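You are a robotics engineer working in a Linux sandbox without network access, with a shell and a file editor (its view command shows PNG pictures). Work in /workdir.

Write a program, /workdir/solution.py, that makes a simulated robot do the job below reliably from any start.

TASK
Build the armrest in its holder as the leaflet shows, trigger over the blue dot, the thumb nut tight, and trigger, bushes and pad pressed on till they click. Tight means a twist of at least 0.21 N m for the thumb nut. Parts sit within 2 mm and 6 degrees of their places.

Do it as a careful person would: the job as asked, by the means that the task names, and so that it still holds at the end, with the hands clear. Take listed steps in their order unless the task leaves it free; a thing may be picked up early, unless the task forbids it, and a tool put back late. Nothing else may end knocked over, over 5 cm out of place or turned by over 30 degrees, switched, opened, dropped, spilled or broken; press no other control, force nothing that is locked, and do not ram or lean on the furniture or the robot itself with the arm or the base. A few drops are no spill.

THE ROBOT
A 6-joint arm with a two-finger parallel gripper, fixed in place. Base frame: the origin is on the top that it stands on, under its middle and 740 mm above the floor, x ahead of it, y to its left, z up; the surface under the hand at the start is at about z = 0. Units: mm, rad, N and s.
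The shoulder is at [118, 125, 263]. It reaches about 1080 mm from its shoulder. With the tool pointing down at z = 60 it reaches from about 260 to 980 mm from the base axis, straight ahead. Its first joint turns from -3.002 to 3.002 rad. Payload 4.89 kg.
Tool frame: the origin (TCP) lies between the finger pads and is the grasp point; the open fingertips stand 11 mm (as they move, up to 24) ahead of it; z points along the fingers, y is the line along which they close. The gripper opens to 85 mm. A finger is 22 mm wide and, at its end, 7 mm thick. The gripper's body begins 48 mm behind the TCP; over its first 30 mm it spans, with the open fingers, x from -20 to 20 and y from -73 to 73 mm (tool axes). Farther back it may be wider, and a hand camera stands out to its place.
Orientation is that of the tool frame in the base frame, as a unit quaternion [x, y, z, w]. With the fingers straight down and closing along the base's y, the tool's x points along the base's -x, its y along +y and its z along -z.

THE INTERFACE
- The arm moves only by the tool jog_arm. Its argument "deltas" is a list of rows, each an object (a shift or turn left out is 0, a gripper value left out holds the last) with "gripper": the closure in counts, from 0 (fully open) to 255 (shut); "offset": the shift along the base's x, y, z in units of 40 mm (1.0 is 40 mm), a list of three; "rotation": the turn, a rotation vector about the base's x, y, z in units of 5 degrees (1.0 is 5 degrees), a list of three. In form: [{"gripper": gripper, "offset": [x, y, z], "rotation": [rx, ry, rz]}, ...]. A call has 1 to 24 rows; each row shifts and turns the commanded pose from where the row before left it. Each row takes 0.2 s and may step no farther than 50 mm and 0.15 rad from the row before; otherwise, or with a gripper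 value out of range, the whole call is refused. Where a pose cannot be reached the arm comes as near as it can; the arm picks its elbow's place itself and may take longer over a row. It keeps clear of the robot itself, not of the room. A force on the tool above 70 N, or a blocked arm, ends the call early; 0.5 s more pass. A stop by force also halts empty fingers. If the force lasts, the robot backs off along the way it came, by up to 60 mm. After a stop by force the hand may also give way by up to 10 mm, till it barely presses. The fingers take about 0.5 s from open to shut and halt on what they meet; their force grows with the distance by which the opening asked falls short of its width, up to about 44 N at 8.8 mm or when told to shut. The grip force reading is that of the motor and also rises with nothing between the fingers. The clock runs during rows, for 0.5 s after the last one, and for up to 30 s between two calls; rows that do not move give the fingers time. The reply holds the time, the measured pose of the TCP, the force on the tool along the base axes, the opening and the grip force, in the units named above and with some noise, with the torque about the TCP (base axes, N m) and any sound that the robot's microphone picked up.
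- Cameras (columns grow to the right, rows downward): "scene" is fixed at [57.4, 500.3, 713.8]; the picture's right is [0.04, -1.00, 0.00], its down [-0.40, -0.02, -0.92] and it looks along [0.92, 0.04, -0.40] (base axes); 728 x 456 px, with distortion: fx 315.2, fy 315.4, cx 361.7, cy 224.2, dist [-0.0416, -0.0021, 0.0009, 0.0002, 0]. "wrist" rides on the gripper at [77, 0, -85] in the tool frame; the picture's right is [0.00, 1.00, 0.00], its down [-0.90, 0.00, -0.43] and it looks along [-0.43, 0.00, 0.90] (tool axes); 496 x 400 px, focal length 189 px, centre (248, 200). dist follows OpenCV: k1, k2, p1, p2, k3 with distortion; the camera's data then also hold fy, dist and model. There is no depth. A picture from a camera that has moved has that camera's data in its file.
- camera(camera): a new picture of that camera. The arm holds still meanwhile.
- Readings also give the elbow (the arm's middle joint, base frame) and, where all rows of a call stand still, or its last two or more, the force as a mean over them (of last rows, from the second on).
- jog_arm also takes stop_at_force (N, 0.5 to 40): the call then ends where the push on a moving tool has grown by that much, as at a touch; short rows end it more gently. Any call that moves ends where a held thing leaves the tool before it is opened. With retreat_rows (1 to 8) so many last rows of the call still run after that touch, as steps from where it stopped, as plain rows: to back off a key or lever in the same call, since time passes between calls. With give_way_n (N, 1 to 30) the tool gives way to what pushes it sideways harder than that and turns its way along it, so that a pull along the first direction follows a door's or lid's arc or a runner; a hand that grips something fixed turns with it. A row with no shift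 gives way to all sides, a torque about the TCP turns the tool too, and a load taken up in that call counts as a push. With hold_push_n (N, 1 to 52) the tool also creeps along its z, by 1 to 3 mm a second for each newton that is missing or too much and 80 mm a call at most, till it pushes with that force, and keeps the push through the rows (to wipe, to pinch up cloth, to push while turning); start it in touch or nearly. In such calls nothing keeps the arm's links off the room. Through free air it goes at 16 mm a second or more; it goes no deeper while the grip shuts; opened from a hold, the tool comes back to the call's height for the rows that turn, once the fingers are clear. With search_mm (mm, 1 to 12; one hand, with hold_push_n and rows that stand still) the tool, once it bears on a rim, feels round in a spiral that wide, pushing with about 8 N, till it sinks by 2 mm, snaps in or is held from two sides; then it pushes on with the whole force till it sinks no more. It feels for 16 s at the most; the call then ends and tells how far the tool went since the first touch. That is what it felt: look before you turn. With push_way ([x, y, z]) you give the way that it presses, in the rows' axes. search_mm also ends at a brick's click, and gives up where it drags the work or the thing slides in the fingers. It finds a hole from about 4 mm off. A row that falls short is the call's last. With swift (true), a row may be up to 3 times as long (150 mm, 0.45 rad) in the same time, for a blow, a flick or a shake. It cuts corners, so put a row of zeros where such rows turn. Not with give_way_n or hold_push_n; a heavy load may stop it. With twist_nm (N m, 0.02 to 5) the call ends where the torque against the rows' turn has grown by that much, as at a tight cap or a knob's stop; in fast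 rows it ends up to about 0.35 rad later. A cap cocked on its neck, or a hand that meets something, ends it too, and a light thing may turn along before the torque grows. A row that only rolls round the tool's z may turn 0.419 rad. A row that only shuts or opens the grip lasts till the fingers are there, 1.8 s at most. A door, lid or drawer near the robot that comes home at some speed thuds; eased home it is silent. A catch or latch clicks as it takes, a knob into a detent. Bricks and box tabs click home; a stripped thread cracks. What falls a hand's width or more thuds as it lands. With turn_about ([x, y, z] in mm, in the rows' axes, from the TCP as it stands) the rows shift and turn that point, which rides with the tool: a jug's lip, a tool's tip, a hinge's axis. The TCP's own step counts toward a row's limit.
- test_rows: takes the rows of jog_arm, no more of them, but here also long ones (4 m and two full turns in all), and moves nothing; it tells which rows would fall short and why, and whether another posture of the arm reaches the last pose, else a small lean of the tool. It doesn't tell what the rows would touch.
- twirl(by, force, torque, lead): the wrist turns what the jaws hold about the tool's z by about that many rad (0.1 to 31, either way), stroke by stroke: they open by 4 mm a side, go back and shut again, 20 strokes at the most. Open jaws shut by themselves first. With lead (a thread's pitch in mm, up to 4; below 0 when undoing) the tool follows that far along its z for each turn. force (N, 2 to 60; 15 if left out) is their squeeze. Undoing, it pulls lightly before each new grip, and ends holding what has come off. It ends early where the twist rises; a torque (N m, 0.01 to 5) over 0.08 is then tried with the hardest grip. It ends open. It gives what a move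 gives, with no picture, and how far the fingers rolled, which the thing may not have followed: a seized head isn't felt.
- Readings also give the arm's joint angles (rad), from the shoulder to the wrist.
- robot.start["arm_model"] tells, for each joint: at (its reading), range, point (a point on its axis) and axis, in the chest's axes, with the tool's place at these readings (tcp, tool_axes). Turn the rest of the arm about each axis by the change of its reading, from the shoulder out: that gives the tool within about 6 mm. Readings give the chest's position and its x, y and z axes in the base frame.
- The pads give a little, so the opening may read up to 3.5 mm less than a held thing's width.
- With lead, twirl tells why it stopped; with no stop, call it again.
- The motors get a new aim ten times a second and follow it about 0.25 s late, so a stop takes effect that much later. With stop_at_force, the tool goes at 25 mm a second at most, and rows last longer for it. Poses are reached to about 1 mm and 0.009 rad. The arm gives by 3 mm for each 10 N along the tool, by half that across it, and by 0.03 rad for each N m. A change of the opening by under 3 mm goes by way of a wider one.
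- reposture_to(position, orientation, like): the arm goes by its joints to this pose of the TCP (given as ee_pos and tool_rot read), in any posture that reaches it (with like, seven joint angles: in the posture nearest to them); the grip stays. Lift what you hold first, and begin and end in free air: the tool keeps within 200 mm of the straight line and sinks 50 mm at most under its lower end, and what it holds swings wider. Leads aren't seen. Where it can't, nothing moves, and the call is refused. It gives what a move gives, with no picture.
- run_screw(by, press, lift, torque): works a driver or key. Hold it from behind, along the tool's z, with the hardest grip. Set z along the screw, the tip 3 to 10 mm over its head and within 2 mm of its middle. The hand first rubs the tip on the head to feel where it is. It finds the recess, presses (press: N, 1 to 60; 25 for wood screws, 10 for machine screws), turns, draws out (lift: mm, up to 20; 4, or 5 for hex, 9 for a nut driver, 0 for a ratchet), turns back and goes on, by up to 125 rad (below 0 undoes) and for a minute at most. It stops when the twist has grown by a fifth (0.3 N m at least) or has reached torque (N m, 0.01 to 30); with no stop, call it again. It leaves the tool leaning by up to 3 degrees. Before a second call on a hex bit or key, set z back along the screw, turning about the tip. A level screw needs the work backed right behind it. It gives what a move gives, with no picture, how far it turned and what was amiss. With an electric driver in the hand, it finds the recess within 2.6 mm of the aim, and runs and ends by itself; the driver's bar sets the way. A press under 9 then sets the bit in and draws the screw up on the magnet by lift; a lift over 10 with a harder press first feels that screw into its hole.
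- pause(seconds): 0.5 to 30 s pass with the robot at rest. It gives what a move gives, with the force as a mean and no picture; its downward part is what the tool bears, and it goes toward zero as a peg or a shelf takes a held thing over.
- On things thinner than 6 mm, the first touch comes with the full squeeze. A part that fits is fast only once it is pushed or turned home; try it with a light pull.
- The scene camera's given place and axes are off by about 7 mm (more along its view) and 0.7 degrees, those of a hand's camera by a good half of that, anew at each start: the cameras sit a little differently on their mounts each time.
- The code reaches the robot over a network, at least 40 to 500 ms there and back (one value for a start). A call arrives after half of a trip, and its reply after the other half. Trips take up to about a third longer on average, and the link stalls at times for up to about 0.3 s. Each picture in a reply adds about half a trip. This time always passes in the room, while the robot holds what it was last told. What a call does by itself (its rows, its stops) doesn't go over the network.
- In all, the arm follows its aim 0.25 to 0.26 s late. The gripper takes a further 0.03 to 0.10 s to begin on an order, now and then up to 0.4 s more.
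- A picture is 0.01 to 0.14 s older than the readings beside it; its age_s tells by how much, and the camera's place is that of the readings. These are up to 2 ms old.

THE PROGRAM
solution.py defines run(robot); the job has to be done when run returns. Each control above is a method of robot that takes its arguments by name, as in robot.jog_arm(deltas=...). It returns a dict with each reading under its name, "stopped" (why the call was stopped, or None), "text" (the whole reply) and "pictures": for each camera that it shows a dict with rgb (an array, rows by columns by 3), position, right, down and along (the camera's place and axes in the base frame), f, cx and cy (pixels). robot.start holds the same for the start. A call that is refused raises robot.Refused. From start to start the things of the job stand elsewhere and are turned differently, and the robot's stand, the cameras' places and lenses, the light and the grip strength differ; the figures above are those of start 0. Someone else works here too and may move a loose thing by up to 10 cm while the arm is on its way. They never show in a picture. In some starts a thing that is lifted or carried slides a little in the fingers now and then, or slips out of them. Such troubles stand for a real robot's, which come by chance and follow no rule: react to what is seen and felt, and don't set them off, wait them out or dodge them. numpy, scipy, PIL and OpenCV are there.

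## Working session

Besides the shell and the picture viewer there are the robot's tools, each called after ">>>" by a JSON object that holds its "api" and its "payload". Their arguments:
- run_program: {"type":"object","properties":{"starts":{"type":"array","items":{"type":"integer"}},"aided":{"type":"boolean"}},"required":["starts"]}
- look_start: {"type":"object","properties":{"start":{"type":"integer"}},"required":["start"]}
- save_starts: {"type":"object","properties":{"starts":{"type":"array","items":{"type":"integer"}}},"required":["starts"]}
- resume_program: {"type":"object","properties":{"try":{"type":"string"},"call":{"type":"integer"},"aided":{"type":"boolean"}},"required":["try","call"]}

Start 0 reads:
clock: 0.0
ee_pos: [587.2, -95.5, 340.8]
tool_rot: [0.0, 1.0, 0.0, 0.0]
ft_force: [-0.2, -0.4, -0.4]
torque: [0.02, 0.03, -0.01]
width: 85.3
grasp_force: 0.0
joint angles: [-0.431, 0.096, 0.0, 1.74, 1.838, 1.571, -0.431]
elbow: [100.6, -12.4, 684.0]
chest position: [0.1, 0.1, 263.1]
chest axes: [[1.0, 0.0, 0.0], [0.0, 1.0, 0.0], [0.0, 0.0, 1.0]]
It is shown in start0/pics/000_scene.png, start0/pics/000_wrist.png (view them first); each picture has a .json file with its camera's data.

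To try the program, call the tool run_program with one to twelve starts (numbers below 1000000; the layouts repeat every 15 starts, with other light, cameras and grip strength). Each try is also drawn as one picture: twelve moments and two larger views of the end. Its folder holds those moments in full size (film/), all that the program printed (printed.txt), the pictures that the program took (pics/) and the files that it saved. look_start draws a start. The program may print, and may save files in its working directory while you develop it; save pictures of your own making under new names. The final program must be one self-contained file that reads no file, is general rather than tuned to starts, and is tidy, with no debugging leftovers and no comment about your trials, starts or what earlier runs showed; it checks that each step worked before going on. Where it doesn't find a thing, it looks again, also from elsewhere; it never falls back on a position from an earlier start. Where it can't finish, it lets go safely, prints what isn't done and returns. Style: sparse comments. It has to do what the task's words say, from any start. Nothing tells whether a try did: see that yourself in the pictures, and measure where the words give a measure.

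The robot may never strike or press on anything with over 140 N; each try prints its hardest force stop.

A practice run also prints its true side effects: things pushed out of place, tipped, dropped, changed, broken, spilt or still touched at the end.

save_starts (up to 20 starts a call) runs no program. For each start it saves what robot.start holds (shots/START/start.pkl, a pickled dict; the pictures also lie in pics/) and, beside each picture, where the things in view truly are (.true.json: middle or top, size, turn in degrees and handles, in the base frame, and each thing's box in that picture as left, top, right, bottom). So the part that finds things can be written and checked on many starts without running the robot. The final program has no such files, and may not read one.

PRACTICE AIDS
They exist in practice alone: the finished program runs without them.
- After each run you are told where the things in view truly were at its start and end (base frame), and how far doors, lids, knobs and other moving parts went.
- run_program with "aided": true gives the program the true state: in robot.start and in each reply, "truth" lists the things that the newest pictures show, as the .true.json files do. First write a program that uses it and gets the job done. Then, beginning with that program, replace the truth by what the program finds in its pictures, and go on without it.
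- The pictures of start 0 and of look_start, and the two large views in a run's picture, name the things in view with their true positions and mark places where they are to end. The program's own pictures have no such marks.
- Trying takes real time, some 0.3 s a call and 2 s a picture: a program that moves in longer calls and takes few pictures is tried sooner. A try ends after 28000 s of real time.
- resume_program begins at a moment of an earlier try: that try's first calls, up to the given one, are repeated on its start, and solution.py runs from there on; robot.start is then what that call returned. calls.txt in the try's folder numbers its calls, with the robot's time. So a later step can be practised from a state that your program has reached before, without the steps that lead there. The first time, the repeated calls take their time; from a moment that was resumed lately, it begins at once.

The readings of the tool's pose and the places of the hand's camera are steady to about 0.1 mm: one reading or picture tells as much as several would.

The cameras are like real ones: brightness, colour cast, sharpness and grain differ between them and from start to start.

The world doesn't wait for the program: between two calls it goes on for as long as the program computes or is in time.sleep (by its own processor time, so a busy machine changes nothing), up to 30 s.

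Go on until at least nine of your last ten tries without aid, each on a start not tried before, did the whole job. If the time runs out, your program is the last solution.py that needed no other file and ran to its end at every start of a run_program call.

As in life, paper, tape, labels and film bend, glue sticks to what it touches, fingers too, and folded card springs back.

```bash
cd /workdir; ls -laR . | head -50; cat start0/pics/*.json; nproc; free -g
```

```text
.:
total 16
drwxr-xr-x  4 agent agent 4096 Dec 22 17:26 .
drwxr-xr-x 22 root  root  4096 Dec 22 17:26 ..
drwxr-xr-x  2 agent agent 4096 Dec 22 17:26 pics
drwxr-xr-x  3 agent agent 4096 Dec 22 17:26 start0

./pics:
total 8
drwxr-xr-x 2 agent agent 4096 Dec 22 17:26 .
drwxr-xr-x 4 agent agent 4096 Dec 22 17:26 ..

./start0:
total 12
drwxr-xr-x 3 agent agent 4096 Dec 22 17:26 .
drwxr-xr-x 4 agent agent 4096 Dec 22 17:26 ..
drwxr-xr-x 2 agent agent 4096 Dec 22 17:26 pics

./start0/pics:
total 648
drwxr-xr-x 2 agent agent   4096 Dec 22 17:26 .
drwxr-xr-x 3 agent agent   4096 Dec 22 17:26 ..
-rw-r--r-- 1 agent agent    272 Jan  1  1970 000_scene.json
-rw-r--r-- 1 agent agent 382266 Jan  1  1970 000_scene.png
-rw-r--r-- 1 agent agent    194 Jan  1  1970 000_wrist.json
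-rw-r--r-- 1 agent agent 258635 Jan  1  1970 000_wrist.png
{"position": [57.4, 500.3, 713.8], "right": [0.0398, -0.9992, 0.0], "down": [-0.3996, -0.0159, -0.9165], "along": [0.9158, 0.0365, -0.3999], "f": 315.2, "cx": 361.7, "cy": 224.2, "fy": 315.4, "dist": [-0.0416, -0.0021, 0.0009, 0.0002, 0], "model": "radial", "age_s": 0.12}{"position": [510.2, -95.0, 425.8], "right": [0.0004, 1.0, -0.0005], "down": [0.9027, -0.0003, 0.4305], "along": [0.4305, -0.0006, -0.9027], "f": 189.3, "cx": 248.0, "cy": 200.0, "age_s": 0.041}2
               total        used        free      shared  buff/cache   available
Mem:               3           0           3           0           0           3
Swap:              0           0           0
```

View /workdir/start0/pics/000_scene.png

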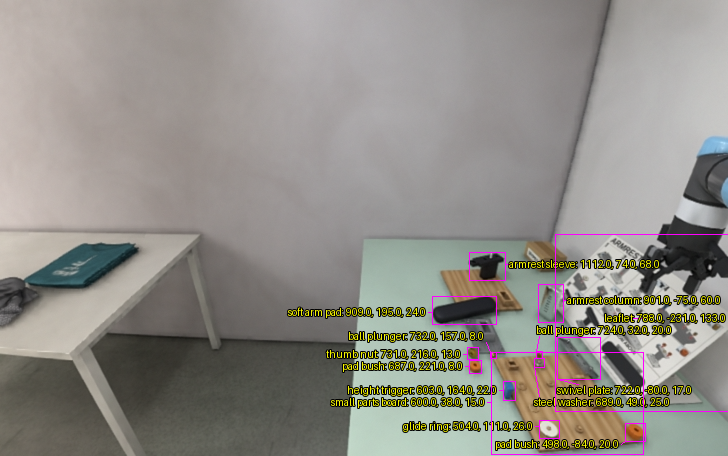

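View /workdir/start0/pics/000_wrist.png

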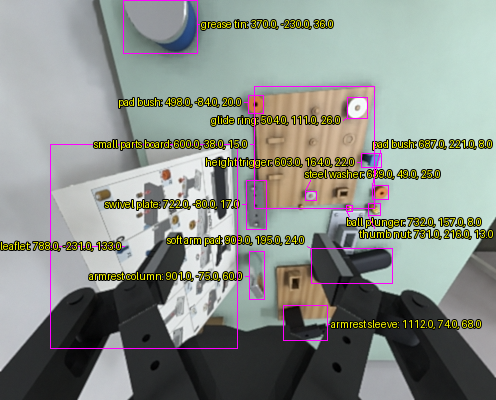

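>>> {"api": "save_starts", "payload": {"starts": [0,1,2,3,4,5,6,7,8,9,10,11,12,13,14]}}

```text
shots/0: start.pkl, pics/000_scene.true.json, pics/000_wrist.true.json
shots/1: start.pkl, pics/000_scene.true.json, pics/000_wrist.true.json
shots/2: start.pkl, pics/000_scene.true.json, pics/000_wrist.true.json
shots/3: start.pkl, pics/000_scene.true.json, pics/000_wrist.true.json
shots/4: start.pkl, pics/000_scene.true.json, pics/000_wrist.true.json
shots/5: start.pkl, pics/000_scene.true.json, pics/000_wrist.true.json
shots/6: start.pkl, pics/000_scene.true.json, pics/000_wrist.true.json
shots/7: start.pkl, pics/000_scene.true.json, pics/000_wrist.true.json
shots/8: start.pkl, pics/000_scene.true.json, pics/000_wrist.true.json
shots/9: start.pkl, pics/000_scene.true.json, pics/000_wrist.true.json
shots/10: start.pkl, pics/000_scene.true.json, pics/000_wrist.true.json
shots/11: start.pkl, pics/000_scene.true.json, pics/000_wrist.true.json
shots/12: start.pkl, pics/000_scene.true.json, pics/000_wrist.true.json
shots/13: start.pkl, pics/000_scene.true.json, pics/000_wrist.true.json
shots/14: start.pkl, pics/000_scene.true.json, pics/000_wrist.true.json
```

>>> {"api": "look_start", "payload": {"start": 0}}

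```text
clock: 0.0
ee_pos: [587.2, -95.5, 340.8]
tool_rot: [0.0, 1.0, 0.0, 0.0]
ft_force: [-0.2, -0.4, -0.4]
torque: [0.02, 0.03, -0.01]
width: 85.3
grasp_force: 0.0
joint angles: [-0.431, 0.096, 0.0, 1.74, 1.838, 1.571, -0.431]
elbow: [100.6, -12.4, 684.0]
chest position: [0.1, 0.1, 263.1]
chest axes: [[1.0, 0.0, 0.0], [0.0, 1.0, 0.0], [0.0, 0.0, 1.0]]
pictures: runs/002_start0/pics/000_scene.png, runs/002_start0/pics/000_wrist.png
```

```bash
cd /workdir; ls -R shots/0 runs; python3 -c "
import json,pickle
for c in ['scene','wrist']:
    d=json.load(open(f'shots/0/pics/000_{c}.true.json'))
    print(c)
    if isinstance(d,dict):
        for k,v in d.items(): print(k,v)
    else:
        for v in d: print(v)
s=pickle.load(open('shots/0/start.pkl','rb'))
for k,v in s.items():
    if k!='pictures': print(k,v)
print({k:{a:(b if a!='rgb' else b.shape) for a,b in v.items()} for k,v in s['pictures'].items()})
"; python3 -c "import cv2,scipy,numpy,PIL,sys;print(cv2.__version__,scipy.__version__,numpy.__version__,PIL.__version__,sys.version)"; pip list 2>/dev/null
```

```text
runs:
002_start0

runs/002_start0:
pics

runs/002_start0/pics:
000_scene.json
000_scene.png
000_wrist.json
000_wrist.png

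shots/0:
pics
start.pkl

shots/0/pics:
000_scene.json
000_scene.png
000_scene.true.json
000_wrist.json
000_wrist.png
000_wrist.true.json
scene
time_s 0.0
things [{'name': 'armrest column', 'centre': [901.0, -75.0, 60.0], 'size': [46.0, 21.0, 120.0], 'yaw': 26.0, 'tilt': 0, 'foot_top_z': [0.0, 120.0], 'box': [538, 284, 563, 322]}, {'name': 'armrest sleeve', 'centre': [1112.0, 74.0, 68.0], 'size': [137.0, 44.0, 112.0], 'yaw': -68.0, 'tilt': 0, 'foot_top_z': [12.0, 124.0], 'box': [469, 252, 505, 280]}, {'name': 'ball plunger', 'centre': [732.0, 157.0, 8.0], 'size': [12.0, 12.0, 15.0], 'yaw': 80.0, 'tilt': 76, 'foot_top_z': [-3.0, 18.0], 'box': [490, 352, 496, 358]}, {'name': 'ball plunger', 'centre': [724.0, 32.0, 20.0], 'size': [12.0, 12.0, 15.0], 'yaw': -9.0, 'tilt': 0, 'foot_top_z': [12.0, 27.0], 'box': [536, 351, 542, 358]}, {'name': 'glide ring', 'centre': [504.0, 111.0, 26.0], 'size': [36.0, 34.0, 4.0], 'yaw': -176.0, 'tilt': 0, 'foot_top_z': [24.0, 28.0], 'box': [539, 420, 559, 438]}, {'name': 'swivel plate', 'centre': [722.0, -80.0, 17.0], 'size': [130.0, 44.0, 18.0], 'yaw': -176.0, 'tilt': 24, 'foot_top_z': [0.0, 34.0], 'box': [557, 337, 600, 379]}, {'name': 'steel washer', 'centre': [689.0, 49.0, 25.0], 'size': [24.0, 23.0, 2.0], 'yaw': -176.0, 'tilt': 0, 'foot_top_z': [24.0, 27.0], 'box': [534, 358, 544, 367]}, {'name': 'height trigger', 'centre': [603.0, 164.0, 22.0], 'size': [18.0, 24.0, 43.0], 'yaw': -91.0, 'tilt': 0, 'foot_top_z': [0.0, 43.0], 'box': [503, 381, 515, 400]}, {'name': 'thumb nut', 'centre': [731.0, 216.0, 13.0], 'size': [28.0, 27.0, 12.0], 'yaw': -147.0, 'tilt': 90, 'foot_top_z': [-6.0, 32.0], 'box': [467, 347, 478, 359]}, {'name': 'pad bush', 'centre': [498.0, -84.0, 20.0], 'size': [30.0, 30.0, 16.0], 'yaw': -13.0, 'tilt': 0, 'foot_top_z': [12.0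, 28.0], 'box': [625, 423, 645, 441]}, {'name': 'pad bush', 'centre': [687.0, 221.0, 8.0], 'size': [30.0, 30.0, 16.0], 'yaw': 150.0, 'tilt': 0, 'foot_top_z': [0.0, 16.0], 'box': [469, 360, 481, 373]}, {'name': 'soft arm pad', 'centre': [909.0, 195.0, 24.0], 'size': [220.0, 56.0, 29.0], 'yaw': -75.0, 'tilt': 10, 'foot_top_z': [-1.0, 49.0], 'box': [432, 296, 496, 324]}, {'name': 'leaflet', 'centre': [788.0, -231.0, 133.0], 'size': [420.0, 193.0, 265.0], 'yaw': -180.0, 'tilt': 0, 'foot_top_z': [0.0, 265.0], 'box': [555, 234, 742, 411]}, {'name': 'small parts board', 'centre': [600.0, 38.0, 15.0], 'size': [250.0, 230.0, 29.0], 'yaw': -176.0, 'tilt': 0, 'foot_top_z': [0.0, 29.0], 'box': [491, 352, 643, 454]}, {'name': 'grease tin', 'centre': [370.0, -230.0, 36.0], 'size': [89.0, 89.0, 72.0], 'yaw': 180.0, 'tilt': 0, 'foot_top_z': [0.0, 72.0]}]
wrist
time_s 0.0
things [{'name': 'armrest column', 'centre': [901.0, -75.0, 60.0], 'size': [46.0, 21.0, 120.0], 'yaw': 26.0, 'tilt': 0, 'foot_top_z': [0.0, 120.0], 'box': [249, 251, 264, 299]}, {'name': 'armrest sleeve', 'centre': [1112.0, 74.0, 68.0], 'size': [137.0, 44.0, 112.0], 'yaw': -68.0, 'tilt': 0, 'foot_top_z': [12.0, 124.0], 'box': [283, 305, 327, 340]}, {'name': 'ball plunger', 'centre': [732.0, 157.0, 8.0], 'size': [12.0, 12.0, 15.0], 'yaw': 80.0, 'tilt': 76, 'foot_top_z': [-3.0, 18.0], 'box': [346, 205, 352, 211]}, {'name': 'ball plunger', 'centre': [724.0, 32.0, 20.0], 'size': [12.0, 12.0, 15.0], 'yaw': -9.0, 'tilt': 0, 'foot_top_z': [12.0, 27.0]}, {'name': 'glide ring', 'centre': [504.0, 111.0, 26.0], 'size': [36.0, 34.0, 4.0], 'yaw': -176.0, 'tilt': 0, 'foot_top_z': [24.0, 28.0], 'box': [347, 97, 367, 118]}, {'name': 'swivel plate', 'centre': [722.0, -80.0, 17.0], 'size': [130.0, 44.0, 18.0], 'yaw': -176.0, 'tilt': 24,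 'foot_top_z': [0.0, 34.0], 'box': [246, 180, 266, 229]}, {'name': 'steel washer', 'centre': [689.0, 49.0, 25.0], 'size': [24.0, 23.0, 2.0], 'yaw': -176.0, 'tilt': 0, 'foot_top_z': [24.0, 27.0], 'box': [305, 191, 316, 200]}, {'name': 'height trigger', 'centre': [603.0, 164.0, 22.0], 'size': [18.0, 24.0, 43.0], 'yaw': -91.0, 'tilt': 0, 'foot_top_z': [0.0, 43.0], 'box': [361, 153, 381, 167]}, {'name': 'thumb nut', 'centre': [731.0, 216.0, 13.0], 'size': [28.0, 27.0, 12.0], 'yaw': -147.0, 'tilt': 90, 'foot_top_z': [-6.0, 32.0], 'box': [368, 203, 380, 215]}, {'name': 'pad bush', 'centre': [498.0, -84.0, 20.0], 'size': [30.0, 30.0, 16.0], 'yaw': -13.0, 'tilt': 0, 'foot_top_z': [12.0, 28.0], 'box': [248, 95, 263, 113]}, {'name': 'pad bush', 'centre': [687.0, 221.0, 8.0], 'size': [30.0, 30.0, 16.0], 'yaw': 150.0, 'tilt': 0, 'foot_top_z': [0.0, 16.0], 'box': [372, 185, 388, 199]}, {'name': 'soft arm pad', 'centre': [909.0, 195.0, 24.0], 'size': [220.0, 56.0, 29.0], 'yaw': -75.0, 'tilt': 10, 'foot_top_z': [-1.0, 49.0], 'box': [311, 248, 392, 283]}, {'name': 'leaflet', 'centre': [788.0, -231.0, 133.0], 'size': [420.0, 193.0, 265.0], 'yaw': -180.0, 'tilt': 0, 'foot_top_z': [0.0, 265.0], 'box': [50, 144, 237, 348]}, {'name': 'small parts board', 'centre': [600.0, 38.0, 15.0], 'size': [250.0, 230.0, 29.0], 'yaw': -176.0, 'tilt': 0, 'foot_top_z': [0.0, 29.0], 'box': [254, 86, 374, 208]}, {'name': 'grease tin', 'centre': [370.0, -230.0, 36.0], 'size': [89.0, 89.0, 72.0], 'yaw': 180.0, 'tilt': 0, 'foot_top_z': [0.0, 72.0], 'box': [123, 0, 197, 53]}]
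stopped None
text clock: 0.0
ee_pos: [587.2, -95.5, 340.8]
tool_rot: [0.0, 1.0, 0.0, 0.0]
ft_force: [-0.2, -0.4, -0.4]
torque: [0.02, 0.03, -0.01]
width: 85.3
grasp_force: 0.0
joint angles: [-0.431, 0.096, 0.0, 1.74, 1.838, 1.571, -0.431]
elbow: [100.6, -12.4, 684.0]
chest position: [0.1, 0.1, 263.1]
chest axes: [[1.0, 0.0, 0.0], [0.0, 1.0, 0.0], [0.0, 0.0, 1.0]]
clock 0.0
ee_pos [587.2, -95.5, 340.8]
tool_rot [0.0, 1.0, 0.0, 0.0]
ft_force [-0.2, -0.4, -0.4]
torque [0.02, 0.03, -0.01]
width 85.3
grasp_force 0.0
joint angles [-0.431, 0.096, 0.0, 1.74, 1.838, 1.571, -0.431]
elbow [100.6, -12.4, 684.0]
chest position [0.1, 0.1, 263.1]
chest axes [[1.0, 0.0, 0.0], [0.0, 1.0, 0.0], [0.0, 0.0, 1.0]]
arm_model {'at': [-0.43179, 0.09617, 0.0, 1.74079, 1.83696, 1.5708, -0.43179], 'range': [[-2.96706, 2.96706], [-1.65806, 1.95477], [0.0, 0.0], [0.03491, 2.86234], [-1.15192, 4.76475], [-2.96706, 2.96706], [-3.05433, 3.05433]], 'point': [[60.0, 0.0, 0.0], [117.8, 125.3, 0.0], [117.8, 125.3, 0.0], [100.0, -10.7, 423.1], [443.4, -169.0, 320.0], [496.6, -53.6, 320.0], [587.4, -95.5, 220.0]], 'axis': [[0.0, 0.0, 1.0], [0.4185, 0.9082, 0.0], [0.0, 0.0, 0.0], [0.4185, 0.9082, 0.0], [-0.4185, -0.9082, 0.0], [-0.9082, 0.4185, 0.0], [0.0001, 0.0, -1.0]], 'slides': [False, False, False, False, False, False, False], 'tcp': [587.4, -95.5, 77.9], 'tool_axes': [[-1.0, 0.0, -0.0001], [0.0, 1.0, 0.0], [0.0001, 0.0, -1.0]]}
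{'scene': {'position': array([ 57.4, 500.3, 713.8]), 'right': array([ 0.0398, -0.9992,  0.    ]), 'down': array([-0.3996, -0.0159, -0.9165]), 'along': array([ 0.9158,  0.0365, -0.3999]), 'f': 315.2, 'cx': 361.7, 'cy': 224.2, 'fy': 315.4, 'dist': array([-0.0416, -0.0021,  0.0009,  0.0002,  0.    ]), 'model': 'radial', 'age_s': 0.12, 'rgb': (456, 728, 3)}, 'wrist': {'position': array([510.2, -95. , 425.8]), 'right': array([ 4.e-04,  1.e+00, -5.e-04]), 'down': array([ 9.027e-01, -3.000e-04,  4.305e-01]), 'along': array([ 4.305e-01, -6.000e-04, -9.027e-01]), 'f': 189.3, 'cx': 248.0, 'cy': 200.0, 'age_s': 0.041, 'rgb': (400, 496, 3)}}
4.12.0 1.16.1 2.3.5 12.3.0 3.13.15 (main, Aug  5 2026, 12:25:43) [GCC 15.3.0]
```

```bash
cd /workdir; mkdir -p v dev; python3 -c "
import pickle,numpy as np,cv2
ims=[]
for i in range(15):
    s=pickle.load(open(f'shots/{i}/start.pkl','rb'))
    print(i,s['ee_pos'],s['tool_rot'],s['chest position'],s['pictures']['scene']['position'],s['pictures']['scene']['along'],s['pictures']['scene']['f'],s['pictures']['wrist']['f'],s['pictures']['wrist']['rgb'].shape)
    ims.append(s['pictures']['wrist']['rgb'])
ims.append(ims[0]*0)
m=np.vstack([np.hstack(ims[i*4:i*4+4]) for i in range(4)])
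cv2.imwrite('v/a.png',m[...,::-1])
s=pickle.load(open(f'shots/0/start.pkl','rb'))
cv2.imwrite('v/b.png',cv2.resize(s['pictures']['scene']['rgb'][220:,400:,::-1],None,fx=4,fy=4,interpolation=cv2.INTER_CUBIC))
"
```

```text
0 [587.2, -95.5, 340.8] [0.0, 1.0, 0.0, 0.0] [0.1, 0.1, 263.1] [ 57.4 500.3 713.8] [ 0.9158  0.0365 -0.3999] 315.2 189.3 (400, 496, 3)
1 [456.8, 241.3, 275.2] [0.0, 1.0, 0.0, 0.0] [0.1, -0.1, 263.0] [ 56.4 646.4 553.5] [ 0.7852 -0.4431 -0.4325] 353.1 189.3 (400, 496, 3)
2 [471.4, -93.3, 260.8] [0.0, 1.0, 0.0, 0.0] [-0.0, -0.1, 263.0] [ 50.8 492.6 553.9] [ 0.0997 -0.9134 -0.3946] 291.3 189.3 (400, 496, 3)
3 [505.7, -375.4, 323.3] [0.0, 1.0, 0.0, 0.0] [-0.0, 0.1, 263.0] [  56.8 -648.9  569. ] [ 0.8256  0.1358 -0.5477] 328.8 189.3 (400, 496, 3)
4 [314.9, -382.6, 352.1] [0.0, 1.0, 0.0, 0.0] [0.0, 0.3, 262.9] [405.4 645.2 553.1] [ 0.6556 -0.5839 -0.4788] 291.3 189.3 (400, 496, 3)
5 [468.1, -203.9, 285.7] [-0.001, 1.0, -0.001, 0.0] [-0.0, -0.0, 263.0] [ 220.8 -647.4  709.3] [ 0.1025  0.3163 -0.9431] 304.8 189.3 (400, 496, 3)
6 [429.4, 418.6, 256.6] [0.0, 1.0, 0.0, 0.0] [-0.0, 0.0, 263.0] [ 64.2 492.1 538.4] [ 0.5736 -0.3259 -0.7515] 352.2 189.3 (400, 496, 3)
7 [541.7, -82.3, 264.6] [0.0, 1.0, 0.0, 0.0] [-0.1, 0.0, 262.8] [ 400.2 -643.9  711.6] [ 0.0219  0.7509 -0.66  ] 319.8 189.3 (400, 496, 3)
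8 [386.4, 367.0, 289.3] [0.0, 1.0, 0.0, 0.0] [0.1, 0.1, 263.0] [  54.5 -495.8  711.7] [ 0.5593  0.5111 -0.6526] 348.8 189.3 (400, 496, 3)
9 [365.0, -238.8, 302.5] [0.0, 1.0, 0.0, 0.0] [0.1, 0.0, 263.0] [221.1 644.2 711.3] [ 0.131  -0.7036 -0.6985] 333.9 189.3 (400, 496, 3)
10 [636.7, -94.2, 355.1] [0.0, 1.0, 0.0, 0.0] [-0.1, 0.0, 263.0] [222.  644.2 711.6] [ 0.2377 -0.7118 -0.6609] 401.3 189.3 (400, 496, 3)
11 [508.0, -367.0, 297.5] [0.0, 1.0, 0.0, 0.0] [0.1, 0.0, 263.0] [  55.2 -646.9  551.5] [ 0.6382  0.373  -0.6735] 343.8 189.3 (400, 496, 3)
12 [476.1, 241.9, 293.8] [0.0, 1.0, 0.0, 0.0] [-0.1, 0.3, 263.1] [225.4 645.  553.5] [ 0.6617 -0.6138 -0.4307] 389.2 189.3 (400, 496, 3)
13 [375.6, -222.6, 299.1] [0.0, 1.0, 0.0, 0.0] [0.1, 0.1, 263.0] [402.  495.3 710.6] [ 0.2533 -0.5748 -0.7781] 388.7 189.3 (400, 496, 3)
14 [372.3, 278.1, 305.1] [0.0, 1.0, 0.0, -0.001] [0.1, 0.0, 263.0] [402.1 494.2 551.7] [ 0.2637 -0.7037 -0.6598] 357.4 189.3 (400, 496, 3)
```

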